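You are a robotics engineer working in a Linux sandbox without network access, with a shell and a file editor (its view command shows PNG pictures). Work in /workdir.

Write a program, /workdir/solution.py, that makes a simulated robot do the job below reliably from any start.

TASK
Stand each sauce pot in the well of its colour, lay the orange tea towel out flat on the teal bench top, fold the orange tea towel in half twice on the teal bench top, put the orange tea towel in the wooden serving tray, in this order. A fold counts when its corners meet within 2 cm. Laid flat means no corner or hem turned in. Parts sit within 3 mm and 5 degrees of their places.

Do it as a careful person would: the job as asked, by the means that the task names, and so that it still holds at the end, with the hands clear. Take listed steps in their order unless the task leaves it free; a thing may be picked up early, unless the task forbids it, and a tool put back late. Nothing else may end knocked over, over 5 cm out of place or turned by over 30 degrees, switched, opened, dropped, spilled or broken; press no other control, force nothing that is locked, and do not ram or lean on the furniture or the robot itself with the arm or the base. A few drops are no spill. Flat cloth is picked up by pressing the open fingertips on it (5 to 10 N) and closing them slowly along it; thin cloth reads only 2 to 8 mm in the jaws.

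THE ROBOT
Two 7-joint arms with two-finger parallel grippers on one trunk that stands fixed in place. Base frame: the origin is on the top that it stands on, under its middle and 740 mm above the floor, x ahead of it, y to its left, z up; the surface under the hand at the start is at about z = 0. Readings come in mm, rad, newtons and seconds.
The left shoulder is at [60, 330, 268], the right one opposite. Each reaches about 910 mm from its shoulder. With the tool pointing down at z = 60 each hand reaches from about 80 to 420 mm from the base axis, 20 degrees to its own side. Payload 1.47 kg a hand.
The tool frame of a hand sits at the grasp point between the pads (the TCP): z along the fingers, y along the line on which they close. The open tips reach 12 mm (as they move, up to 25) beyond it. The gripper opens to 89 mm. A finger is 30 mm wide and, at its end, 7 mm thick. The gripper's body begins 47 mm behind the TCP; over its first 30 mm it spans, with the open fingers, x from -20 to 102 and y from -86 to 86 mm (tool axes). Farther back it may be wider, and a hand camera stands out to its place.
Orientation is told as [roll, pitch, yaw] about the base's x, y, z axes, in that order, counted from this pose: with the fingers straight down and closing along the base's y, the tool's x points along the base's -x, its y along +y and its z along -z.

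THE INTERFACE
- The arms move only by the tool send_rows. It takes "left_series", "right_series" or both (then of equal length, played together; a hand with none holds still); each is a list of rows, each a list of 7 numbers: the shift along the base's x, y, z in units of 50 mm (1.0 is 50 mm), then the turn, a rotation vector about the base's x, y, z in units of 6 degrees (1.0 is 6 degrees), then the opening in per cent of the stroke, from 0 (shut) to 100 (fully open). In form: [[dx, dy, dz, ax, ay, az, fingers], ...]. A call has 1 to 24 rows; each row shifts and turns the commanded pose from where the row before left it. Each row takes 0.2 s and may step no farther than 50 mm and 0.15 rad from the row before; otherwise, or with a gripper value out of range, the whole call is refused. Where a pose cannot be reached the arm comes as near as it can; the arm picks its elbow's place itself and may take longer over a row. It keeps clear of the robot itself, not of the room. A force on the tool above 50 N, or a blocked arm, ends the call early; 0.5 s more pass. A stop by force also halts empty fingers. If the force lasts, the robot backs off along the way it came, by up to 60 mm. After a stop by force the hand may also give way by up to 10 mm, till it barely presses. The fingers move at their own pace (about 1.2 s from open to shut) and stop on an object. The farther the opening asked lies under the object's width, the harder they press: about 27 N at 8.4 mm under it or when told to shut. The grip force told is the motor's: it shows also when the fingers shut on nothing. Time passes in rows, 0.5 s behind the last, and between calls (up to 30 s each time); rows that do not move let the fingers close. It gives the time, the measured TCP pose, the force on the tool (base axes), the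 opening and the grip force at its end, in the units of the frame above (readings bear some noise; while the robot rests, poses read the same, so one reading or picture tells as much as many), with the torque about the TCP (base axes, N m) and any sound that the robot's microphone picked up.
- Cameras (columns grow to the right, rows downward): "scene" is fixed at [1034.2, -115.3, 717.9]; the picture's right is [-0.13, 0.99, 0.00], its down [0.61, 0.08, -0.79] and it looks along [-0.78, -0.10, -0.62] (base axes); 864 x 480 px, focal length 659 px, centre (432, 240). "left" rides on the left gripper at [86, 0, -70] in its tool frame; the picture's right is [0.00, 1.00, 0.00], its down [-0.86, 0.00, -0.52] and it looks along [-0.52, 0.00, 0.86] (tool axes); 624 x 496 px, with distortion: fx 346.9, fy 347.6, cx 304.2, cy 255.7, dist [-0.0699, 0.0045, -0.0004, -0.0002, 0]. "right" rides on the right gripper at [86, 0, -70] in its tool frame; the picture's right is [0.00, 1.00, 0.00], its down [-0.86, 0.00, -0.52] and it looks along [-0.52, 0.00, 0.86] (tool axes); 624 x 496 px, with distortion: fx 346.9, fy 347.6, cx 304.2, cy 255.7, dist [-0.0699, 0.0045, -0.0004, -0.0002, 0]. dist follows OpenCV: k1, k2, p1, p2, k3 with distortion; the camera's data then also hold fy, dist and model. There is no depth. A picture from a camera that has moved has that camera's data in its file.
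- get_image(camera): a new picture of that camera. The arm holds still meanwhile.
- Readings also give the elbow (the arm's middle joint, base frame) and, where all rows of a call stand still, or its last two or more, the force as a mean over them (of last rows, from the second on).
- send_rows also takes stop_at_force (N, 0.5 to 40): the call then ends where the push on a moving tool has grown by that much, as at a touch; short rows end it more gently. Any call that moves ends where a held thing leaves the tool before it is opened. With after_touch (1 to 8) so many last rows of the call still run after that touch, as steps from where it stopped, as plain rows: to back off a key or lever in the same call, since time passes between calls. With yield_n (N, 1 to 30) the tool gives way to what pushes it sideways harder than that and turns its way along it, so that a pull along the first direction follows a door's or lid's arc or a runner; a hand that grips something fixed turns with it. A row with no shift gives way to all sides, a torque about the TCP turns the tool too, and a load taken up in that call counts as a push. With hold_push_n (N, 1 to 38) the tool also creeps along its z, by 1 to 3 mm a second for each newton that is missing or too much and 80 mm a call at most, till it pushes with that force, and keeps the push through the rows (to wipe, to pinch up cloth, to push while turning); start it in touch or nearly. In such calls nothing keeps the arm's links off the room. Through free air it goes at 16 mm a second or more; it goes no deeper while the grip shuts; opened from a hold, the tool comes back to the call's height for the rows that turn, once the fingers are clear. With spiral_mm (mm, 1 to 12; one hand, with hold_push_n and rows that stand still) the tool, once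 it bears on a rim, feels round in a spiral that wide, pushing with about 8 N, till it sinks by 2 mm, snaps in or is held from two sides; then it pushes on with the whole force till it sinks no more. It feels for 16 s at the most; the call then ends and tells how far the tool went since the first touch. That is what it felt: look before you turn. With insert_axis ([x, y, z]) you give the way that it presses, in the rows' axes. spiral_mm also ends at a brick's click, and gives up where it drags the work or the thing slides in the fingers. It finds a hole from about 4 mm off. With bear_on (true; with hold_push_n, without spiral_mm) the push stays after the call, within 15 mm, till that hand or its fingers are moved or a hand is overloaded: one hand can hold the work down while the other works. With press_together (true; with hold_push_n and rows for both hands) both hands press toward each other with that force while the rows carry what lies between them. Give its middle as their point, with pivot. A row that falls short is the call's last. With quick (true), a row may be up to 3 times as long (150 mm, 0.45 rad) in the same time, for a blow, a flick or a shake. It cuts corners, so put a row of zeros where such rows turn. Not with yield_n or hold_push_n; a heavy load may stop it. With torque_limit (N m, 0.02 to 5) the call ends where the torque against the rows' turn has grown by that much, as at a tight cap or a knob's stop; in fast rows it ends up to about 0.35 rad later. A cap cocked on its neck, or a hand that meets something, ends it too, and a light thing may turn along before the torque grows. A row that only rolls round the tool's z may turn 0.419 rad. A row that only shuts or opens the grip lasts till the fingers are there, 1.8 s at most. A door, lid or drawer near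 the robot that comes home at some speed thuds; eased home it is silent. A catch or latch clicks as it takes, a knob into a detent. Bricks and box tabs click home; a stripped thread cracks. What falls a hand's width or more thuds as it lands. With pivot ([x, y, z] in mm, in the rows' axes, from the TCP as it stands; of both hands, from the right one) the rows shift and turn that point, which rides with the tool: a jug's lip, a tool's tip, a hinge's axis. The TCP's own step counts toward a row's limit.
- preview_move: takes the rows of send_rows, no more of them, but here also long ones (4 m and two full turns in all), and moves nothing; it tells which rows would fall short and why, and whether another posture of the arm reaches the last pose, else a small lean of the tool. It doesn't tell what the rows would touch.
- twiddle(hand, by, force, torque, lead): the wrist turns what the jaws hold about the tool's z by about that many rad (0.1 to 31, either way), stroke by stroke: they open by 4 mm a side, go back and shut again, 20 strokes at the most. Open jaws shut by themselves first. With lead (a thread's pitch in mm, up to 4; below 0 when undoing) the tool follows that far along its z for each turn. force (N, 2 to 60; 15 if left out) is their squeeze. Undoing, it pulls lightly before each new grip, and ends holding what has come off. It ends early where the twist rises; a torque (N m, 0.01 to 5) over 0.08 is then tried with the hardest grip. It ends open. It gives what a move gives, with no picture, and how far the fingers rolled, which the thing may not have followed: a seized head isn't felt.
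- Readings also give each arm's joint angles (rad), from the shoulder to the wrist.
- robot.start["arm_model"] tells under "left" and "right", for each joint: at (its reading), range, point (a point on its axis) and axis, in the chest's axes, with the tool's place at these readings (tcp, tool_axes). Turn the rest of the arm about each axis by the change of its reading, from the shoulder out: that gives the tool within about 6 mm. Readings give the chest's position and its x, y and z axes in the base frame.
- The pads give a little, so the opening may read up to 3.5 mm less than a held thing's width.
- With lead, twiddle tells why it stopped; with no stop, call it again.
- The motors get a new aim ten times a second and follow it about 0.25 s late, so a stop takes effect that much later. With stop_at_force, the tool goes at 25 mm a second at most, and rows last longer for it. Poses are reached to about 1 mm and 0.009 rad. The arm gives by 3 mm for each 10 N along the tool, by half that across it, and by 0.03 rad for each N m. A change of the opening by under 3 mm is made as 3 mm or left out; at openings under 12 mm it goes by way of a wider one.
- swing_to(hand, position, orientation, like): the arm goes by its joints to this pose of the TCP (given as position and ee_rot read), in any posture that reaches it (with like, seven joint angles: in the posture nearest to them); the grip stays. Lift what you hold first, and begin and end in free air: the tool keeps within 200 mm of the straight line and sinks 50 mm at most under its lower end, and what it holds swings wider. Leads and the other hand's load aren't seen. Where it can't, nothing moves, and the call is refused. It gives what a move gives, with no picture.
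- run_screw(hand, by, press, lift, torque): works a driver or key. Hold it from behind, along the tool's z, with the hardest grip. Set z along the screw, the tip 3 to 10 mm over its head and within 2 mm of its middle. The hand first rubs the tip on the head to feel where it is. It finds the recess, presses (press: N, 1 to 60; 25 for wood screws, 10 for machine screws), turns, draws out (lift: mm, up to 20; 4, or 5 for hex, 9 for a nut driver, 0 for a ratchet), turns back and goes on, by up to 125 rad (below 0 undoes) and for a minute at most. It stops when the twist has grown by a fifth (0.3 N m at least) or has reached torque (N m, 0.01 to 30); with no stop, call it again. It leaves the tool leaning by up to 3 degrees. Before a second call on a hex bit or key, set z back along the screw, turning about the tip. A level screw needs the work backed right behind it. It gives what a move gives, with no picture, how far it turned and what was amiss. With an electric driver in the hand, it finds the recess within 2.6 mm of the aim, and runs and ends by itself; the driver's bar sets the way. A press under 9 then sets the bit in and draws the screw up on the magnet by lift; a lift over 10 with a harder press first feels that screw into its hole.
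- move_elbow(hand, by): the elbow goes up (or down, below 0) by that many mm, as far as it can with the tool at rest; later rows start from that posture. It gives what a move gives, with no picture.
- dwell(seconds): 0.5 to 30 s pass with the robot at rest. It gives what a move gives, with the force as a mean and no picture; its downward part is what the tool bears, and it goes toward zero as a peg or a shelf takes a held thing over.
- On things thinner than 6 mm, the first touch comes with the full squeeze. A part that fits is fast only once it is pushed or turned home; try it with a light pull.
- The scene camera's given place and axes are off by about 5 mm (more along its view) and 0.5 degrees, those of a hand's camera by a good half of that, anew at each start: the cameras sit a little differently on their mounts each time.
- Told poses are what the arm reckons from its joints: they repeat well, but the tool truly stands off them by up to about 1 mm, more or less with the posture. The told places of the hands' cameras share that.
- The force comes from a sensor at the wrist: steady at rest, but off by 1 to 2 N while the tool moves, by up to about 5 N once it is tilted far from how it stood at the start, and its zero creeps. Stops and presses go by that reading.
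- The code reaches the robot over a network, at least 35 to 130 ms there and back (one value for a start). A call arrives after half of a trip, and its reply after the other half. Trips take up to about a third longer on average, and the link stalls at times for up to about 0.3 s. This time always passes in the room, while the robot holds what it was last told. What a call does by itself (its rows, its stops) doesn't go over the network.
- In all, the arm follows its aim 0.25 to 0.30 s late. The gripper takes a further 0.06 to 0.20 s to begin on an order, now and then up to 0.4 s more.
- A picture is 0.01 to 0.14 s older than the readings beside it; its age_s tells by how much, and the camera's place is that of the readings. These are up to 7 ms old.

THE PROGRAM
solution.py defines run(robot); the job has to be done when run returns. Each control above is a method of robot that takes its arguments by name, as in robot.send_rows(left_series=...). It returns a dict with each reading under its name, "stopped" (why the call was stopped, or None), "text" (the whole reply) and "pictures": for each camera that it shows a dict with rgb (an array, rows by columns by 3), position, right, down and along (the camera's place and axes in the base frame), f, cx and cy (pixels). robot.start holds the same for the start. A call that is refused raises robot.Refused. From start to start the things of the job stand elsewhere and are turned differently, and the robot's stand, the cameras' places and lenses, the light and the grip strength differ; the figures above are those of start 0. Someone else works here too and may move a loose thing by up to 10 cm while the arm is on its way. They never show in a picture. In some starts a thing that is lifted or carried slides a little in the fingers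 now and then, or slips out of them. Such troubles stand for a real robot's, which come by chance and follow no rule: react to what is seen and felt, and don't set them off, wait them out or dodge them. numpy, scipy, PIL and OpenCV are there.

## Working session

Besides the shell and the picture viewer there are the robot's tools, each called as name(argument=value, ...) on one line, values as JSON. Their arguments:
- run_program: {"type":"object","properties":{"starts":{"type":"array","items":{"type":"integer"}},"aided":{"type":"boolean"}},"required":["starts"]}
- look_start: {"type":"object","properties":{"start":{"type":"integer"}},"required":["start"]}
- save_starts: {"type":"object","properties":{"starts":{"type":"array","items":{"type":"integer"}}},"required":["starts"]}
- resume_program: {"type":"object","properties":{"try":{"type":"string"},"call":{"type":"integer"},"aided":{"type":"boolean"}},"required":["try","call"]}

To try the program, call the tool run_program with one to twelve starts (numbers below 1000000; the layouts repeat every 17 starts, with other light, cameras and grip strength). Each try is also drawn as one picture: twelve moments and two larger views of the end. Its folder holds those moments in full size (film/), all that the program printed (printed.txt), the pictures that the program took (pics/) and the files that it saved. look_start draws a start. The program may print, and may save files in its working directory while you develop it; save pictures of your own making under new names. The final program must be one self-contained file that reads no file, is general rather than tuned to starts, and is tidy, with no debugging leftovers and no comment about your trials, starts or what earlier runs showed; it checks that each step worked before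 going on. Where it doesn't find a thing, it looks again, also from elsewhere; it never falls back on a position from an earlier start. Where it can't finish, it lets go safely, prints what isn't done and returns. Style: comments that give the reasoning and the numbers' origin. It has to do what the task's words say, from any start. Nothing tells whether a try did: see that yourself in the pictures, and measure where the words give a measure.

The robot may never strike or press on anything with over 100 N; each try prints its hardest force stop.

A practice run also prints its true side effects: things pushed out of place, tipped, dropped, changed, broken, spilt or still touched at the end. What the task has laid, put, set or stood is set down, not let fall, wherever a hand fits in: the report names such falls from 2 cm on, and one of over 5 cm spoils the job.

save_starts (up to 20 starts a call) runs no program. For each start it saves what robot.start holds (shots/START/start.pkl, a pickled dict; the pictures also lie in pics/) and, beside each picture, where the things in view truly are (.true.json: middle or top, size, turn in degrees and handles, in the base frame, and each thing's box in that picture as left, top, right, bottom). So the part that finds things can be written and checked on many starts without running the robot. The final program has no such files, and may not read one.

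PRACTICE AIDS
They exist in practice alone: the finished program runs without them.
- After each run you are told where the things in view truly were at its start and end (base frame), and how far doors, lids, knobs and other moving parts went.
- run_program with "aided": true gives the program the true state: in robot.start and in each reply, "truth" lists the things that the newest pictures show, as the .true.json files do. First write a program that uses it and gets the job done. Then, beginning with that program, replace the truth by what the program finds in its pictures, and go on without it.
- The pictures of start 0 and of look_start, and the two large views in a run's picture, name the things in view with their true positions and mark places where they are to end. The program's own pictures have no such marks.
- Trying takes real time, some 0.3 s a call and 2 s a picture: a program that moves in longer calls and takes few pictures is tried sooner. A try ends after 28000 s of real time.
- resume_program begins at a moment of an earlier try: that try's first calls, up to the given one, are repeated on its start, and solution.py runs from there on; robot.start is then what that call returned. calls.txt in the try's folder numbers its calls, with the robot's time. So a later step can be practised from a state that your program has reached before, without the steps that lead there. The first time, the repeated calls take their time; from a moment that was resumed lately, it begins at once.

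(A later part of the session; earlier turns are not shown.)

```bash
cd /workdir && cat dev/p3_pots.py dev/dbg.py dev/e3.py dev/mock.py
```

```text
# ------------------------------------------------------------------ the pots

POT_GAP, RELEASE_GAP = 56.0, 45.0   # 10 mm a side to take a pot, 5 mm to let it go
GRASP_Z = 46.0                      # the pads' middle over the pot's foot: above the tray's wall
SURE = 0.8                          # pots score 0.85 or more, other patches 0.72 or less


def pot_pose(place, foot, yaw, lean):
    """The hand round a pot; the pads' middle lies 10 mm beyond the TCP. The hand leans
    only about the line on which it closes, so the pads stay upright."""
    pose = Pose(np.zeros(3), yaw, (lean, 0))
    return pose.to(at(place, foot + GRASP_Z) - 10 * pose.axes[:, 2])


def pot_points(lean):
    """The foot of a held pot, in the tool frame."""
    pose = pot_pose(np.zeros(2), 0.0, 0.0, lean)
    return (at(POT_RADIUS * direction(np.arange(0.0, 360.0, 45.0)), 0.0) - pose.p) @ pose.axes


class PotJob(Room):
    """Surveys the bench and stands the pots in their wells."""

    def __init__(self, robot):
        super().__init__(robot)
        self.well_colours, self.calibrated = None, set()

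    def overviews(self, back=False):
        """Pictures of the whole bench from 500 mm up, each hand sweeping its half;
        with `back`, from other places, which show what lies behind the arms' feet."""
        stations = ([(400, 50, 175, 14), (400, 330, 180, 14), (330, 570, 195, 14)] if not back else
                    [(260, 70, 150, 0), (470, 200, 180, -10), (140, 640, 235, 0)])
        views = []
        for pair in zip(stations, stations[::-1]):
            goals = {h: Pose((x, side * y, 430), side * yaw, (lean, 0))
                     for h, side, (x, y, yaw, lean) in zip(HANDS, (1, -1), pair)}
            self.move({h: self.route(h, self.pose(h), goals[h]) for h in HANDS})
            views += [self.look(h) for h in HANDS]
        return views

    def survey(self):
        # The arms may start with the wrist near its stop, so they first swing to a plain
        # posture, the one farther out first so that the other finds room.
        for hand in sorted(HANDS, key=lambda h: -self.pose(h).p[1] * self.shoulder[h][1]):
            self.swing(hand, Pose((400, self.shoulder[hand][1], 430), 180, (14, 0)))
        views = []
        for back in (False, True):
            views += self.overviews(back)
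            self.bench = find_bench(views)
            self.tray = None if self.bench is None else find_tray(views, self.bench)
            if self.tray is not None:
                self.note_heap(views)
                self.note_pots(views, COLOURS)
                if len(self.pots) == len(COLOURS):
                    return
        if self.tray is None:
            raise GiveUp("the tray was not found")

    def note_heap(self, views):
        self.heap = None

    def bench_places(self, step):
        places = Grid(self.bench.min(axis=0), self.bench.max(axis=0), step).xy.reshape(-1, 2)
        return places[(depth_in(self.bench, places) > 0) & (depth_in(self.tray.footprint, places) < -8)]

    def note_pots(self, views, colours):
        region = self.bench_places(4.0)
        for colour in colours:
            self.pots.pop(colour, None)
            found = [f for f in (find_pot(v, colour, region) for v in views) if f[0] > SURE]
            if found:
                best = max(found, key=lambda f: f[0])[1]
                self.pots[colour] = np.median([p for _, p in found if dist(p, best) < 20], axis=0), 0.0

    def measure_wells(self, hand):
        """Finds the wells to about half a millimetre. The first time, three pictures with
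        the hand turned three ways also tell how this hand's camera is mounted."""
        self.park(other(hand))
        self.gap[hand] = STROKE
        pictures, rims = [], []
        sides = [(-80, -55, -110), (0, 25, -25), (80, 55, 110)]
        if self.twist(hand, self.pose(hand)) > 0:
            sides.reverse()
        for twists in sides if hand not in self.calibrated else [(0, 50, -50, 100, -100)]:
            view = self.look_at(hand, at(self.tray.wells.mean(axis=0), RIM_Z), 235, twists)
            if view is None:
                continue
            places, scores = find_rims(view, self.tray)
            LOG("rims", hand, places, scores)
            if scores.min() > 0.05:
                pictures.append(view.picture)
                rims.append(places)
                self.well_colours = rim_colours(view, places)
        if len(rims) > 1:
            self.mount[hand], self.tray, misfit = fit_mount(pictures, rims)
            LOG("mount", hand, self.mount[hand], misfit, self.tray.wells, self.well_colours)
            self.calibrated.add(hand)
        elif rims:
            self.tray = tray_from_rims(rims[0])
        return bool(rims)

    def holds(self, hand, colour, place, foot, lean, gap):
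        """The best ways, with their costs, to have the hand round the pot at this place."""
        options = []
        for twist in np.arange(-150.0, 151.0, 10.0):
            pose = pot_pose(place, foot, self.bearing(hand, place) + 180 + twist, lean)
            above = self.approach(pose)
            if self.in_reach(hand, pose) and self.in_reach(hand, above):
                room = min(self.clearance(p, gap, colour) for p in (pose, pose.toward(above, 0.5), above))
                if room > 3:
                    options.append((abs(twist) / 60 + 25 / min(room, 25), pose))
        return sorted(options, key=lambda o: o[0])[:8:3]

    @staticmethod
    def approach(pose):
        return pose.moved(-75 * pose.axes[:, 2])

    def plan(self, colour, place, foot, hands):
        """Finds a hand and its poses to take the pot from where it stands to the place."""
        plans = []
        for hand, lean in itertools.product(hands, (0, 15, -15, 30, -30, 42, -42)):
            takes = self.holds(hand, colour, *self.pots[colour], lean, POT_GAP)
            sets = self.holds(hand, colour, place, foot, lean, RELEASE_GAP) if takes else []
            plans += [(a + b + abs(lean) / 8 + max(self.stretch(hand, p) for p in (take, put)) / 300,
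                       hand, take, put) for a, take in takes for b, put in sets]
        tried = dict.fromkeys(HANDS, 0)
        for _, hand, take, put in sorted(plans, key=lambda p: p[0]):
            up, over = take.moved(25 * UP), put.moved(30 * UP)
            way = self.clear_route(hand, self.pose(hand), self.approach(take), POT_GAP)
            carry = way and self.clear_route(hand, up, over, 35, pot_points(take.lean[0]), colour)
            if carry and tried[hand] < 8:
                tried[hand] += 1
                self.park(other(hand))
                if self.reaches({hand: way + [take, up] + carry + [put, self.approach(put)]}):
                    return hand, take, put
        return None

    def relay_plan(self, colour, well):
        """Where no one grip serves both ends, the pot first goes to a free spot from which
        the hand nearer the well can take it with any lean."""
        last = self.nearer_hand(well)
        start = self.pots[colour][0]
        spots = [p for p in self.bench_places(30.0)
                 if 270 < dist(p, self.shoulder[last][:2]) < 540 and dist(p, start) > 60 and p[0] > 170
                 and depth_in(self.bench, p) > 70 and self.room_at(at(p, 10)[None], colour) > 55]
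        for spot in sorted(spots, key=lambda p: dist(p, start) + 0.5 * dist(p, well))[:40:8]:
            plan = self.plan(colour, spot, 0.0, HANDS)
            if plan:
                return plan, spot
        return None, None

    def take_pot(self, colour, hand, take):
        """Looks once more from just above, since the pot may have been moved, and grips it."""
        self.gap[hand] = POT_GAP
        if not self.travel(hand, self.approach(take)):
            return False
        old, foot = self.pots[colour]
        view = self.look(hand)
        score, place = find_pot(view, colour, Grid(old - 130, old + 130, 2.0).xy.reshape(-1, 2), foot)
        LOG("take", colour, hand, score, place, old)
        if score < SURE - 0.15 or (score < SURE and dist(place, old) > 15):
            del self.pots[colour]
            return False
        self.pots[colour] = place, foot
        if dist(place, old) > 15:
            return False
        take = pot_pose(place, foot, take.yaw, take.lean[0])
        if self.move({hand: [take.moved(-45 * take.axes[:, 2]), take]}, 25.0):
            self.move({hand: self.approach(take)})
            return False
        self.settle(hand, take)
        self.grip({hand: 0.0})
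        LOG("gripped", self.opening(hand), self.pose(hand).p - take.p)
        if not self.has_pot(hand):
            self.grip({hand: POT_GAP})
            self.move({hand: self.approach(take)})
            del self.pots[colour]
            return False
        self.look(hand)
        self.move({hand: take.moved(25 * UP)}, 25.0)
        return True

    def has_pot(self, hand):
        return 29 < self.opening(hand) < 38

    def lower(self, hand, goal):
        """Sets the held pot down by touch; tells how far above the goal it came to rest."""
        self.move({hand: goal.moved(-4 * UP)}, 5.0, stop_at_force=4.0)
        LOG("lowered", self.pose(hand).p - goal.p, self.force(hand), self.now["stopped"])
        return self.pose(hand).p[2] - goal.p[2]

    def let_go(self, hand):
        self.grip({hand: RELEASE_GAP})
        self.move({hand: self.approach(self.pose(hand))}, 30.0)

    def move_pot(self, colour, plan, place, into_well):
        hand, take, put = plan
        if not self.take_pot(colour, hand, take):
            return
        carry = dict(step=35.0, load=pot_points(take.lean[0]), without=colour)
        del self.pots[colour]
        if into_well:
            hover = put.moved(80 * UP + at(36 * direction(put.yaw), 0))
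            if take.lean[0] != 0 or not self.travel(hand, hover, **carry):
                self.travel(hand, put.moved(70 * UP), **carry)
            view = self.look(hand)
            rim, score = climb(lambda p: rim_score(view, p), place, 8.0)
            LOG("rim", colour, rim - place, score, self.opening(hand))
            if score > 0.05:
                place = rim
            put = pot_pose(place, FLOOR_Z, put.yaw, take.lean[0])
            self.move({hand: [put.moved(70 * UP), put.moved(24 * UP)]}, 25.0)
            self.settle(hand, put.moved(24 * UP))
            LOG("over", self.pose(hand).p - put.p, self.pose(hand).lean, TRUE(self, colour), place)
        else:
            self.travel(hand, put.moved(12 * UP), **carry)
        high = self.lower(hand, put)
        self.let_go(hand)
        self.pots[colour] = place, FLOOR_Z * into_well

    def stand_pots(self):
        self.measure_wells(self.nearer_hand(self.tray.wells.mean(axis=0)))
        for _ in range(20):
            todo = [c for c in COLOURS if c not in self.pots or self.pots[c][1] == 0]
            if not todo:
                return
            if any(c not in self.pots for c in todo):
                self.note_pots(self.overviews(), todo)
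                continue
            wells = dict(zip(self.well_colours, self.tray.wells))
            # The well nearest to an arm's foot needs a leaning hand, so it is filled
            # while its neighbours are empty.
            colour = min(todo, key=lambda c: dist(wells[c], self.shoulder[self.nearer_hand(wells[c])][:2]))
            plan = self.plan(colour, wells[colour], FLOOR_Z, HANDS)
            LOG("plan", colour, plan and (plan[0], plan[1].p, plan[1].yaw, plan[1].lean, plan[2].yaw), self.now["time"])
            if plan and plan[0] not in self.calibrated:
                self.measure_wells(plan[0])
                self.calibrated.add(plan[0])
            elif plan:
                self.move_pot(colour, plan, wells[colour], True)
            else:
                plan, spot = self.relay_plan(colour, wells[colour])
                LOG("relay", colour, plan and (plan[0], plan[1].p, plan[1].yaw, plan[1].lean, plan[2].yaw), spot)
                if plan is None:
                    raise GiveUp("no way to reach the %s pot" % colour)
                self.move_pot(colour, plan, spot, False)


import time as _time, pickle as _pickle
_T0 = _time.time()
np.set_printoptions(precision=2, suppress=True, linewidth=200)
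def _f(x):
    if isinstance(x, (float, np.floating)): return '%.3g' % x if abs(x) < 100 else '%.0f' % x
    if isinstance(x, np.ndarray): return str(np.round(x.astype(float), 1 if x.size and np.abs(x).max() > 1 else 3).tolist()).replace(' ', '')
    if isinstance(x, (tuple, list)): return '(' + ' '.join(map(_f, x)) + ')'
    return str(x)
def LOG(*a):
    with open('log.txt', 'a') as f: print(*map(_f, a), file=f)
def show(a, tag=''):
    l = a.now
    LOG(tag, 't=%.1f' % l['time'], *[f"{h[0]}: {l[h+'_position']} yaw{a.pose(h).yaw:.0f} lean{np.round(a.pose(h).lean).tolist()} F{l[h+'_contact_force']} o{l[h+'_opening']} g{l[h+'_gripper_force']}" for h in HANDS], l['stopped'], 'wall %.0f' % (_time.time()-_T0))
def truth(a, name):
    r = [x for x in a.now.get('truth') or [] if name in x['name']]
    return r[0] if r else None
def TRUE(a, name):
    t = truth(a, {'red': 'chilli', 'white': 'garlic', 'green': 'mint', 'yellow': 'mango'}.get(name, name))
    return t and {k: v for k, v in t.items() if k in ('centre', 'tilt', 'own_corners', 'lies_open', 'top_z')}
def run(robot):
    j = PotJob(robot)
    j.survey(); LOG('survey', j.bench, j.tray.middle, j.tray.yaw, j.pots)
    j.stand_pots()
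    for h in HANDS: j.park(h)
    show(j, 'end')
"""Crude kinematic stand-in for the robot: only for catching programming errors."""
import sys, pickle, json, numpy as np, cv2, runpy, os
from scipy.spatial.transform import Rotation as Rot
G = runpy.run_path('/workdir/solution.py'); View=G['View']; at=G['at']; direction=G['direction']; rectangle=G['rectangle']
R0=np.diag([-1.,1,-1])
COL={'red':(195,85,77),'white':(238,238,228),'green':(108,160,95),'yellow':(220,183,80)}
class Robot:
    class Refused(Exception): pass
    def __init__(s,k):
        s.start=pickle.load(open(f'/workdir/shots/{k}/start.pkl','rb')); s.t=0; s.calls=0
        T={x['name']:x for x in json.load(open(f'/workdir/shots/{k}/pics/000_scene.true.json'))['things']}
        s.p={h:np.array(s.start[h+'_position']) for h in('left','right')}; s.R={h:R0.copy() for h in s.p}; s.g={h:89. for h in s.p}
        s.pots={c:at(T[n+' sauce pot']['centre'],0) for c,n in zip(COL,('chilli','garlic','mint','mango'))}
        s.tray=G['Tray'](T['serving tray']['top'][:2],T['serving tray']['yaw']+90); s.held={}
        s.bench=rectangle(np.array(T.get('teal bench top',{'top':[180,50]})['top'][:2]),0,np.array([690,1290]))
        s.towel=rectangle(np.array(T['orange tea towel']['centre'][:2]),20,np.array([130,190]))
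    def reply(s,stopped=None):
        r={'stopped':stopped,'text':'every row is in reach','time':s.t,'pictures':{}}; s.calls+=1
        for h in s.p:
            y=330 if h=='left' else -330
            tw=G['wrap'](G['Pose'].of(s.p[h],s.R[h]).yaw-G['heading'](s.p[h][:2]-[60,y])-180)
            r.update({h+'_position':s.p[h].round(1).tolist(),h+'_ee_rot':Rot.from_matrix(s.R[h]@R0).as_euler('xyz').tolist(),h+'_opening':s.g[h],h+'_contact_force':[0,0,0],h+'_mean force':[0,0,0],h+'_gripper_force':0,h+'_joint angles':[0]*6+[np.radians(tw)*np.sign(y)]})
        return r
    def send_rows(s,left_series=None,right_series=None,**k):
        json.dumps([left_series,right_series,k])
        if left_series and right_series: assert len(left_series)==len(right_series)
        for h,rows in (('left',left_series),('right',right_series)):
            if rows is None: continue
            assert 1<=len(rows)<=24
            for r in rows:
                q=3 if k.get('quick') else 1
                assert np.linalg.norm(r[:3])<=q and np.radians(6*np.linalg.norm(r[3:6]))<=.15*q and 0<=r[6]<=100,r
                s.p[h]=s.p[h]+50*np.array(r[:3]); s.R[h]=Rot.from_rotvec(6*np.array(r[3:6]),degrees=True).as_matrix()@s.R[h]
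                g=r[6]*.89
                if g>36: s.held.pop(h,None)
                elif h not in s.held:
                    for c,p in s.pots.items():
                        if np.linalg.norm(p+[0,0,56]-s.p[h])<15: s.held[h]=(c,s.R[h].T@(p-s.p[h]))
                s.g[h]=33. if h in s.held else max(g,3.)
                if h in s.held: s.pots[s.held[h][0]]=s.p[h]+s.R[h]@s.held[h][1]
        s.t+=.2*len(left_series or right_series)+.6
        return s.reply()
    def preview_move(s,left_series=None,right_series=None,**k):
        if len(left_series or right_series)>24: print('long preview'); raise s.Refused()
        return s.reply()
    def dwell(s,seconds): return s.reply()
    def swing_to(s,hand,position,orientation,like=None):
        s.p[hand]=np.array(position); s.R[hand]=Rot.from_euler('xyz',orientation).as_matrix()@R0; return s.reply()
    def get_image(s,camera):
        p=dict(s.start['pictures'][camera])
        if camera!='scene':
            R=s.R[camera]; p.update(position=s.p[camera]+R@[86,0,-70],right=R@[0,1,0],down=R@[-.8556,0,-.5176],along=R@[-.5176,0,.8556])
        v=View(p); im=np.zeros_like(p['rgb']); im[:]=(110,120,60)
        def poly(P,c,dense=False):
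            if dense: P=np.concatenate([np.linspace(a,b,40) for a,b in zip(P,np.roll(P,-1,0))])
            u=v.project(P); u=u[u[:,0]>-9000]
            if len(u)>2: cv2.fillPoly(im,[cv2.convexHull((u*16).astype(np.int32))],c,cv2.LINE_AA,4)
        poly(at(s.bench,0),(88,130,130),True); poly(at(s.tray.footprint,5),(120,97,68),True)
        poly(at(rectangle(s.tray.middle,s.tray.yaw,np.array([240,194])),16),(163,131,93),True); C=direction(np.arange(0,360,10.))
        poly(at(s.towel,2),(190,118,70),True)
        for c,w in zip(COL,s.tray.wells): poly(at(w+23*C,24),COL[c]); poly(at(w+19*C,24),(120,97,68))
        for c,q in sorted(s.pots.items(),key=lambda i:-np.linalg.norm(i[1]-v.origin)): poly(np.r_[at(q[:2]+17.3*C,max(q[2],24*(q[2]>3))),at(q[:2]+17.3*C,q[2]+60)],COL[c])
        p['rgb']=im; r=s.reply(); r['pictures']={camera:p}; return r
os.makedirs('/tmp/mock',exist_ok=True); os.chdir('/tmp/mock')
for k in sys.argv[1:]:
    if os.path.exists('log.txt'): os.remove('log.txt')
    r=Robot(int(k)); G['run'](r); print(k,'t=%.0f'%r.t,r.calls,[round(float(np.linalg.norm(r.pots[c][:2]-w)),1) for c,w in zip(COL,r.tray.wells)])
```

View /workdir/start0/pics/000_scene.png

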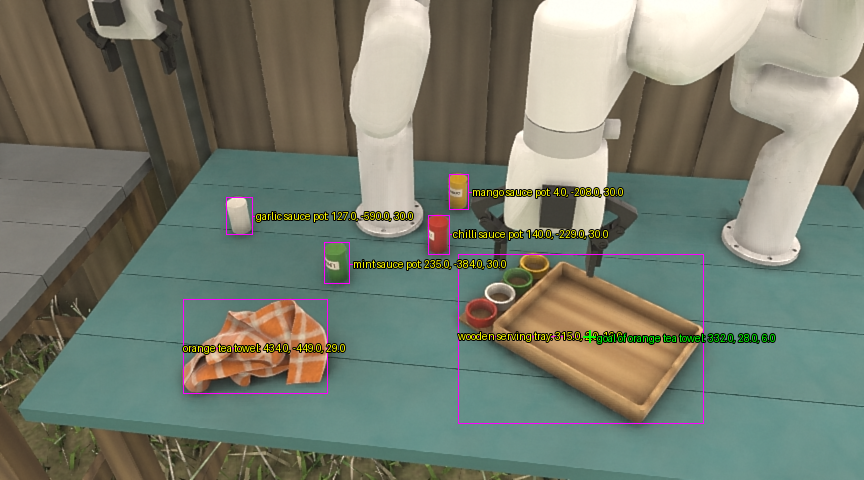

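```bash
cd /workdir && cat shots/0/pics/000_scene.true.json | python3 -c "
import json,sys
d=json.load(sys.stdin)
for t in d['things']: print(t)
print([k for k in d])
" | cut -c1-700; ls runs/005_start0 runs/005_start0/pics | head -50; cat dev/e2.py; cat dev/mont.py
```

```text
{'name': 'wooden serving tray', 'centre': [315.0, 2.0, 16.0], 'size': [194.0, 302.0, 32.0], 'yaw': 147.0, 'tilt': 0, 'foot_top_z': [0.0, 32.0], 'box': [458, 254, 703, 423]}
{'name': 'chilli sauce pot', 'centre': [140.0, -229.0, 30.0], 'size': [35.0, 35.0, 60.0], 'yaw': 8.0, 'tilt': 0, 'foot_top_z': [0.0, 60.0], 'box': [428, 215, 449, 254]}
{'name': 'garlic sauce pot', 'centre': [127.0, -590.0, 30.0], 'size': [35.0, 35.0, 60.0], 'yaw': -80.0, 'tilt': 0, 'foot_top_z': [0.0, 60.0], 'box': [226, 197, 252, 234]}
{'name': 'mint sauce pot', 'centre': [235.0, -384.0, 30.0], 'size': [35.0, 35.0, 60.0], 'yaw': 55.0, 'tilt': 0, 'foot_top_z': [0.0, 60.0], 'box': [324, 242, 349, 283]}
{'name': 'mango sauce pot', 'centre': [4.0, -208.0, 30.0], 'size': [35.0, 35.0, 60.0], 'yaw': 60.0, 'tilt': 0, 'foot_top_z': [0.0, 60.0], 'box': [449, 174, 468, 209]}
{'name': 'orange tea towel', 'centre': [434.0, -449.0, 29.0], 'corners': [[456.0, -357.0, 1.0], [387.0, -371.0, 18.0], [448.0, -552.0, 1.0], [491.0, -539.0, 7.0]], 'top_z': 94.0, 'own_corners': [[491.0, -539.0, 7.0], [401.0, -488.0, 1.0], [467.0, -402.0, 1.0], [462.0, -511.0, 45.0]], 'lies_open': 0.15, 'box': [183, 299, 327, 393]}
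{'name': 'teal bench top', 'top': [200.0, -100.0, 0.0], 'size': [1290.0, 690.0], 'yaw': 90.0}
{'name': 'serving tray', 'top': [332.0, 28.0, 6.0], 'size': [182.0, 228.0], 'yaw': 147.0}
['time_s', 'things']
runs/005_start0:
calls.txt
film
film.png
pics
printed.txt
solution.py

runs/005_start0/pics:
000_left.json
000_left.png
000_right.json
000_right.png
000_scene.json
000_scene.png
def run(robot):
    a = Arms(robot)
    D = {'truth': a.now['truth'], 'pics': {}}
    T = {}
    def look(tag, h):
        D['pics'][tag] = a.look(h).picture
        for x in a.now['truth']: T[x['name']] = x
    for h in HANDS:
        s = 1 if h=='left' else -1
        a.swing(h, Pose([400, s*330, 430], 180, (14,0)))
    look('L', 'left'); look('R','right'); look('S','scene')
    a.move({'right': Pose([380,-60,430],190,(14,0)), 'left': Pose([400,450,430],180,(14,0))})
    look('M','right'); look('L2','left')
    a.move({'right': Pose([330,-560,430],165,(14,0))})
    look('R2','right')
    c = np.array(T['wooden serving tray']['centre']); yaw = T['wooden serving tray']['yaw']
    w = c[:2] + 122*direction(yaw+90)
    h = 'left'
    for tw in (-80,0,80):
        y = a.bearing(h,w)+180+tw
        a.move({h: Pose(at(w-50*direction(y),170), y)}); look('W%d'%tw, h)
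    a.move({'left': Pose([400,400,430],180)})
    for n in ('chilli','garlic','mint','mango'):
        c = np.array(T[n+' sauce pot']['centre'][:2]); h='right'
        r = dist(c,a.shoulder[h][:2])
        if r<210 or c[0]<100: continue
        y = a.bearing(h,c)+180
        a.move({h: Pose(at(c-50*direction(y),180), y)}); look('P'+n, h)
    D['truth'] = T
    _pickle.dump(D, open('data.pkl','wb'))
import sys, cv2, numpy as np, os
def mont(out, files, cols=2, scale=1.0):
    ims=[]
    for f in files:
        im=cv2.imread(f) if isinstance(f,str) else f
        if scale!=1: im=cv2.resize(im,None,fx=scale,fy=scale,interpolation=cv2.INTER_AREA if scale<1 else cv2.INTER_CUBIC)
        if isinstance(f,str): cv2.putText(im,'/'.join([p for p in f.split('/') if p not in('runs','pics')])[:-4],(4,14),0,0.45,(0,255,255),1)
        ims.append(im)
    H=max(i.shape[0] for i in ims); W=max(i.shape[1] for i in ims)
    rows=(len(ims)+cols-1)//cols
    o=np.zeros((rows*H,cols*W,3),np.uint8)
    for k,i in enumerate(ims): o[k//cols*H:k//cols*H+i.shape[0],k%cols*W:k%cols*W+i.shape[1]]=i
    cv2.imwrite(out,o)
if __name__=='__main__':
    mont(sys.argv[1],sys.argv[4:],int(sys.argv[2]),float(sys.argv[3]))
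```

```bash
cd /workdir && ls runs/005_start0/film; cat runs/005_start0/solution.py | tail -25; cat runs/005_start0/printed.txt | cut -c1-400; python3 dev/mont.py v/a.png 2 1.0 runs/005_start0/film/$(ls runs/005_start0/film | sed -n 6p) runs/005_start0/film/$(ls runs/005_start0/film | sed -n 8p) runs/005_start0/film/$(ls runs/005_start0/film | sed -n 10p) runs/005_start0/film/$(ls runs/005_start0/film | sed -n 12p)
```

```text
00_0s.png
01_0s.png
02_0s.png
03_6s.png
04_6s.png
05_6s.png
06_6s.png
07_6s.png
08_6s.png
09_6s.png
10_6s.png
11_6s.png
import time as _time, pickle as _pickle
_T0 = _time.time()
np.set_printoptions(precision=2, suppress=True, linewidth=200)
def _f(x):
    if isinstance(x, (float, np.floating)): return '%.3g' % x if abs(x) < 100 else '%.0f' % x
    if isinstance(x, np.ndarray): return str(np.round(x.astype(float), 1 if x.size and np.abs(x).max() > 1 else 3).tolist()).replace(' ', '')
    if isinstance(x, (tuple, list)): return '(' + ' '.join(map(_f, x)) + ')'
    return str(x)
def LOG(*a):
    with open('log.txt', 'a') as f: print(*map(_f, a), file=f)
def show(a, tag=''):
    l = a.now
    LOG(tag, 't=%.1f' % l['time'], *[f"{h[0]}: {l[h+'_position']} yaw{a.pose(h).yaw:.0f} lean{np.round(a.pose(h).lean).tolist()} F{l[h+'_contact_force']} o{l[h+'_opening']} g{l[h+'_gripper_force']}" for h in HANDS], l['stopped'], 'wall %.0f' % (_time.time()-_T0))
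def truth(a, name):
    r = [x for x in a.now.get('truth') or [] if name in x['name']]
    return r[0] if r else None
def TRUE(a, name):
    t = truth(a, {'red': 'chilli', 'white': 'garlic', 'green': 'mint', 'yellow': 'mango'}.get(name, name))
    return t and {k: v for k, v in t.items() if k in ('centre', 'tilt', 'own_corners', 'lies_open', 'top_z')}
def run(robot):
    j = PotJob(robot)
    j.survey(); LOG('survey', j.bench, j.tray.middle, j.tray.yaw, j.pots)
    j.stand_pots()
    for h in HANDS: j.park(h)
    show(j, 'end')
Traceback (most recent call last):
  File "solution.py", line 898, in run
    j.survey(); LOG('survey', j.bench, j.tray.middle, j.tray.yaw, j.pots)
    ~~~~~~~~^^
  File "solution.py", line 676, in survey
    views += self.overviews(back)
             ~~~~~~~~~~~~~~^^^^^^
  File "solution.py", line 665, in overviews
    self.move({h: self.route(h, self.pose(h), goals[h]) for h in HANDS})
                  ~~~~~~~~~~^^^^^^^^^^^^^^^^^^^^^^^^^^^
  File "solution.py", line 558, in route
    return way[start.p[2] >= z - 3:] + [goal] * bool(goal.p[2] < z)
           ~~~^^^^^^^^^^^^^^^^^^^^^^
TypeError: slice indices must be integers or None or have an __index__ method
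```

View /workdir/v/a.png

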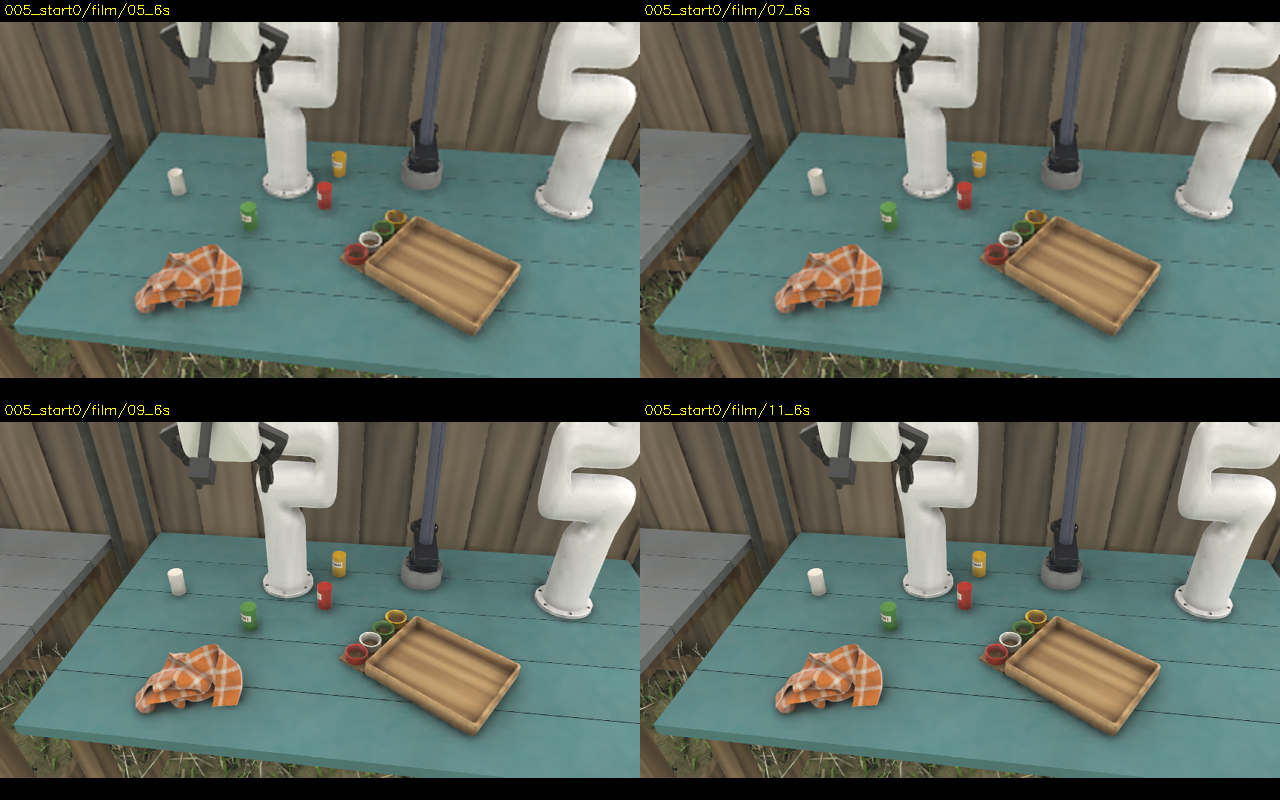

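```bash
cd /workdir && cat dev/e1.py; ls runs/003_start0/pics | grep png | tr '\n' ' '; cut -c1-330 runs/003_start0/printed.txt | head -30
```

```text
def run(robot):
    a = Arms(robot)
    T = {n: truth(a, n) for n in ('chilli','garlic','mint','mango','wooden','towel')}
    show(a,'start')
    for h in HANDS:
        s = 1 if h=='left' else -1
        try:
            a.swing(h, Pose([400, s*300, 420], 180, (10,0)))
        except robot.Refused as e: print('refused', e)
        show(a,'swing'); print(a.now[h+'_joint angles'])
    for h in HANDS: a.look(h)
    a.look('scene')
    for n in ('chilli','garlic','mint','mango'):
        if T[n] is None: continue
        c = T[n]['centre'][:2]
        for h in HANDS:
            r = dist(c, a.shoulder[h][:2])
            if r > 720: continue
            if not(r<200 or c[0]<120): continue
            for tw in (0, 60, -60, 120,-120):
                goal = Pose(at(c, 60), a.bearing(h,c)+180+tw)
                rows = a.rows({h:[goal.moved(UP*150), goal]}, 150)[h]
                if len(rows)>24: 
                    rows = rows[:24]
                t = robot.preview_move(**{h+'_series': rows})
                print(n, c, h, int(r), tw, len(rows), t['text'][:300])
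    print(t)
    c = np.array(T['wooden']['centre'])
    yaw = T['wooden']['yaw']
    w = c[:2] + 122*direction(yaw+90)
    for tw in (0,90):
        a.move({'left': Pose(at(w,200), a.bearing('left',w)+180+tw)}); show(a,'wells'); a.look('left')
    a.move({'left': Pose([400,300,420],180)})
    c = np.array(T['towel']['centre'])
    a.gap['right']=50
    a.move({'right':[Pose(at(c,150),180), Pose(at(c,35),180)]}); show(a,'down')
    a.grip({'right':0}); show(a,'shut'); print(a.now['text'])
    a.move({'right':[Pose(at(c,480),180)]}); show(a,'up')
000_left.png 000_right.png 000_scene.png 004_left.png 005_right.png 006_scene.png 029_left.png 031_left.png start t=0.0 l: [457.3, -69.2, 252.0] yaw-0 lean[0.0, 0.0] F[0.0, 0.0, 0.0] o88.9 g0.1 r: [68.2, -730.9, 286.6] yaw0 lean[0.0, -0.0] F[0.0, 0.0, 0.0] o88.9 g0.0 None wall 0
swing t=3.5 l: [400.2, 299.6, 419.9] yaw180 lean[10.0, 0.0] F[-0.4, -0.1, -0.1] o88.9 g0.0 r: [68.3, -730.9, 286.6] yaw0 lean[0.0, -0.0] F[0.0, 0.1, 0.0] o88.9 g0.2 None wall 2
[0.068, -0.562, 0.023, 2.049, -0.003, 1.477, 0.089]
swing t=6.2 l: [400.4, 299.6, 420.0] yaw180 lean[10.0, -0.0] F[-0.3, -0.1, -0.2] o88.9 g0.0 r: [399.9, -300.0, 420.1] yaw180 lean[10.0, -0.0] F[0.4, -0.4, 0.2] o88.9 g0.1 None wall 4
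[0.082, -0.564, 0.014, 2.051, -0.012, 1.477, 0.093]
chilli [140.0, -229.0] right 128 0 8 right hand would fall short: row 8 (row 8: the arm would meet the robot's body; short by 80.0 mm and 0.0 rad; another posture of the arm reaches the last pose)
chilli [140.0, -229.0] right 128 60 15 right hand would fall short: row 15 (row 15: the arm would meet the robot's body; short by 105.0 mm and 0.0 rad; no clear posture reaches the last pose from here; it does with the tool turned by [-0.105, 0.244, 0.0] rad about the base axes)
chilli [140.0, -229.0] right 128 -60 4 right hand would fall short: row 3, 4 (row 3: the arm would meet the robot's body; short by 8.0 mm and 0.0 rad; no clear posture reaches the last pose from here)
chilli [140.0, -229.0] right 128 120 23 right hand would fall short: row 21, 22, 23 (row 21: the arm would meet the robot's body; short by 16.0 mm and 0.14 rad; no clear posture reaches the last pose from here)
chilli [140.0, -229.0] right 128 -120 10 right hand would fall short: row 9, 10 (row 9: the arm would meet the robot's body; short by 38.0 mm and 0.14 rad; no clear posture reaches the last pose from here; it does with the tool turned by [-0.105, -0.244, 0.0] rad about the base axes)
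mint [235.0, -384.0] right 183 0 4 every row is in reach
mint [235.0, -384.0] right 183 60 7 every row is in reach
mint [235.0, -384.0] right 183 -60 11 every row is in reach
mint [235.0, -384.0] right 183 120 14 every row is in reach
mint [235.0, -384.0] right 183 -120 19 every row is in reach
mango [4.0, -208.0] left 541 0 14 left hand would fall short: row 11, 12, 13, 14 (row 11: the arm would meet the other arm; short by 14.0 mm and 0.035 rad; no clear posture reaches the last pose from here; it does with the tool turned by [-0.209, -0.157, 0.0] rad about the base axes)
mango [4.0, -208.0] left 541 60 6 left hand would fall short: row 5, 6 (row 5: the arm would meet the other arm; short by 127.0 mm and 0.122 rad; no clear posture reaches the last pose from here; it does with the tool turned by [-0.157, -0.209, 0.0] rad about the base axes)
mango [4.0, -208.0] left 541 -60 21 left hand would fall short: row 16, 17, 18, 19, 20, 21 (row 16: the arm would meet the other arm; short by 8.0 mm and 0.035 rad; no clear posture reaches the last pose from here; it does with the tool turned by [-0.471, -0.209, 0.0] rad about the base axes)
mango [4.0, -208.0] left 541 120 6 left hand would fall short: row 5, 6 (row 5: the arm would meet the other arm; short by 102.0 mm and 0.052 rad; no clear posture reaches the last pose from here; it does with the tool turned by [-0.192, -0.489, 0.0] rad about the base axes)
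mango [4.0, -208.0] left 541 -120 24 left hand would fall short: row 23, 24 (row 23: the arm would meet the other arm; short by 19.0 mm and 0.105 rad; no clear posture reaches the last pose from here)
mango [4.0, -208.0] right 134 0 16 right hand would fall short: row 16 (row 16: joint 2, 4 at its end (1 is at the shoulder); short by 46.0 mm and 0.0 rad; another posture of the arm reaches the last pose)
mango [4.0, -208.0] right 134 60 23 right hand would fall short: row 15, 16, 17, 18, 19, 20, 21, 22, 23 (row 15: the arm would meet the robot's body; short by 11.0 mm and 0.07 rad; no clear posture reaches the last pose from here; it does with the tool turned by [-0.262, 0.017, 0.0] rad about the base axes)
mango [4.0, -208.0] right 134 -60 8 right hand would fall short: row 7, 8 (row 7: the arm would meet the robot's body; short by 63.0 mm and 0.14 rad; another posture of the arm reaches the last pose)
mango [4.0, -208.0] right 134 120 24 right hand would fall short: row 20, 21, 22, 23, 24 (row 20: the arm would meet the robot's body; short by 7.0 mm and 0.052 rad; no clear posture reaches the last pose from here)
mango [4.0, -208.0] right 134 -120 5 right hand would fall short: row 3, 4, 5 (row 3: the arm would meet the robot's body; short by 35.0 mm and 0.017 rad; no clear posture reaches the last pose from here; it does with the tool turned by [-0.209, -0.175, 0.0] rad about the base axes)
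{'stopped': None, 'text': "right hand would fall short: row 3, 4, 5 (row 3: the arm would meet the robot's body; short by 35.0 mm and 0.017 rad; no clear posture reaches the last pose from here; it does with the tool turned by [-0.209, -0.175, 0.0] rad about the base axes)", 'right hand would fall short': "row 3, 4, 5 (row 3: th
wells t=11.6 l: [249.2, -99.1, 200.1] yaw114 lean[0.0, 0.0] F[0.1, 0.0, 0.4] o88.9 g0.0 r: [399.8, -299.6, 420.1] yaw180 lean[10.0, -0.0] F[0.0, -0.1, 0.0] o88.9 g0.0 None wall 22
wells t=15.5 l: [246.6, -102.1, 200.6] yaw203 lean[0.0, -0.0] F[-0.1, -0.2, 0.2] o88.9 g0.0 r: [399.7, -299.6, 420.1] yaw180 lean[10.0, -0.0] F[0.1, -0.5, -0.1] o88.9 g0.1 None wall 25
down t=21.1 l: [399.9, 300.8, 418.7] yaw180 lean[0.0, 0.0] F[0.0, 0.1, 0.0] o88.9 g0.0 r: [433.8, -450.7, 36.0] yaw180 lean[-0.0, 0.0] F[0.0, -0.6, 3.6] o49.9 g0.4 None wall 33
shut t=26.7 l: [399.9, 300.8, 418.7] yaw180 lean[0.0, 0.0] F[-0.2, 0.0, 0.0] o88.9 g0.1 r: [435.4, -450.4, 37.3] yaw180 lean[-0.0, -0.0] F[-0.1, 0.1, 5.7] o6.4 g12.7 None wall 51
```

```bash
cd /workdir && python3 dev/mont.py v/a.png 3 0.62 $(for s in 0 2 4 5 6 16; do ls runs/003_start$s/film/11*; done); ls runs/003_start0/film; tail -12 runs/003_start0/printed.txt | cut -c1-500
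```

```text
00_0s.png
01_6s.png
02_6s.png
03_6s.png
04_6s.png
05_12s.png
06_12s.png
07_18s.png
08_18s.png
09_27s.png
10_27s.png
11_30s.png
right_ee_rot: [0.004, -0.002, -3.141]
right_contact_force: [-0.1, 0.1, 5.7]
right_mean force: [0.06, -0.07, 5.41]
right_torque: [-0.02, -0.04, 0.02]
right_opening: 6.4
right_gripper_force: 12.7
right_joint angles: [-0.024, 0.138, -0.276, 2.525, 0.07, 0.485, -0.36]
right_elbow: [150.1, -346.1, 551.0]
right joints allow a turn about the tool's z of: [4.189, -2.793]
chest position: [-0.0, 0.1, 268.1]
chest axes: [[1.0, 0.0, 0.0001], [0.0, 1.0, -0.0001], [-0.0001, 0.0001, 1.0]]
up t=29.5 l: [400.0, 300.7, 418.7] yaw180 lean[0.0, 0.0] F[0.0, 0.1, 0.1] o88.9 g0.1 r: [432.8, -449.2, 477.1] yaw180 lean[-0.0, 0.0] F[-0.3, -0.2, -0.3] o4.4 g6.3 None wall 60
```

View /workdir/v/a.png

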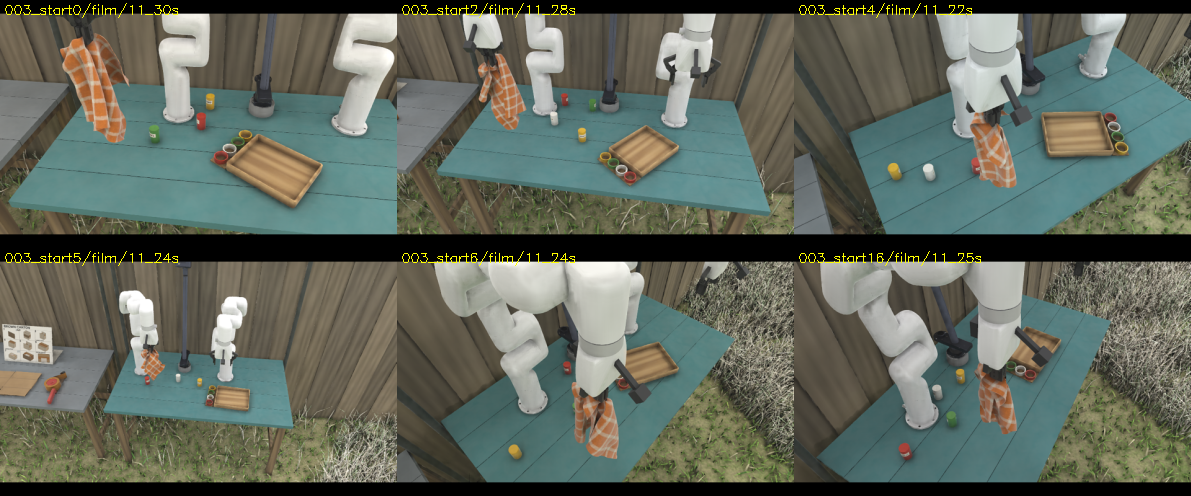

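```bash
cd /workdir && cat > dev/lay.py <<'E'
import json,glob,numpy as np,cv2,runpy
G=runpy.run_path('/workdir/solution.py')
tiles=[]
for k in range(17):
    T={}
    for f in glob.glob(f'shots/{k}/pics/000_*.true.json'):
        for x in json.load(open(f))['things']: T[x['name']]=x
    im=np.full((260,420,3),255,np.uint8); s=0.22
    P=lambda p:(np.c_[np.atleast_2d(p)[:,1]+950,np.atleast_2d(p)[:,0]+300]*s).astype(np.int32)
    b=T.get('teal bench top')
    if b: cv2.fillPoly(im,[P(G['rectangle'](np.array(b['top'][:2]),0,np.array([690,1290])))],(170,170,120))
    t=G['Tray'](T['serving tray']['top'][:2],T['serving tray']['yaw']+90)
    cv2.fillPoly(im,[P(t.footprint)],(90,130,170))
    for w in t.wells: cv2.circle(im,tuple(P(w)[0].tolist()),4,(0,0,0),1)
    for n,x in T.items():
        if 'pot' in n: cv2.circle(im,tuple(P(np.array(x['centre']))[0].tolist()),4,(0,0,255),-1)
    cv2.fillPoly(im,[cv2.convexHull(P(np.array(T['orange tea towel']['corners'])))],(50,120,230))
    for p,r in (((60,330),63),((60,-330),63),((0,0),50)): cv2.circle(im,tuple(P(np.array(p))[0].tolist()),int(r*s),(80,80,80),-1)
    for y in (330,-330): cv2.circle(im,tuple(P(np.array((60,y)))[0].tolist()),int(700*s),(0,160,0),1)
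    cv2.putText(im,f"{k} {b and b['top'][:2]}",(4,16),0,.5,(0,0,0),1)
    tiles.append(im[:215])
tiles+=[tiles[0]*0+255]*3
cv2.imwrite('v/lay.png',np.vstack([np.hstack(tiles[i:i+4]) for i in range(0,20,4)]))
E
python3 dev/lay.py
```

```text
(no output)
```

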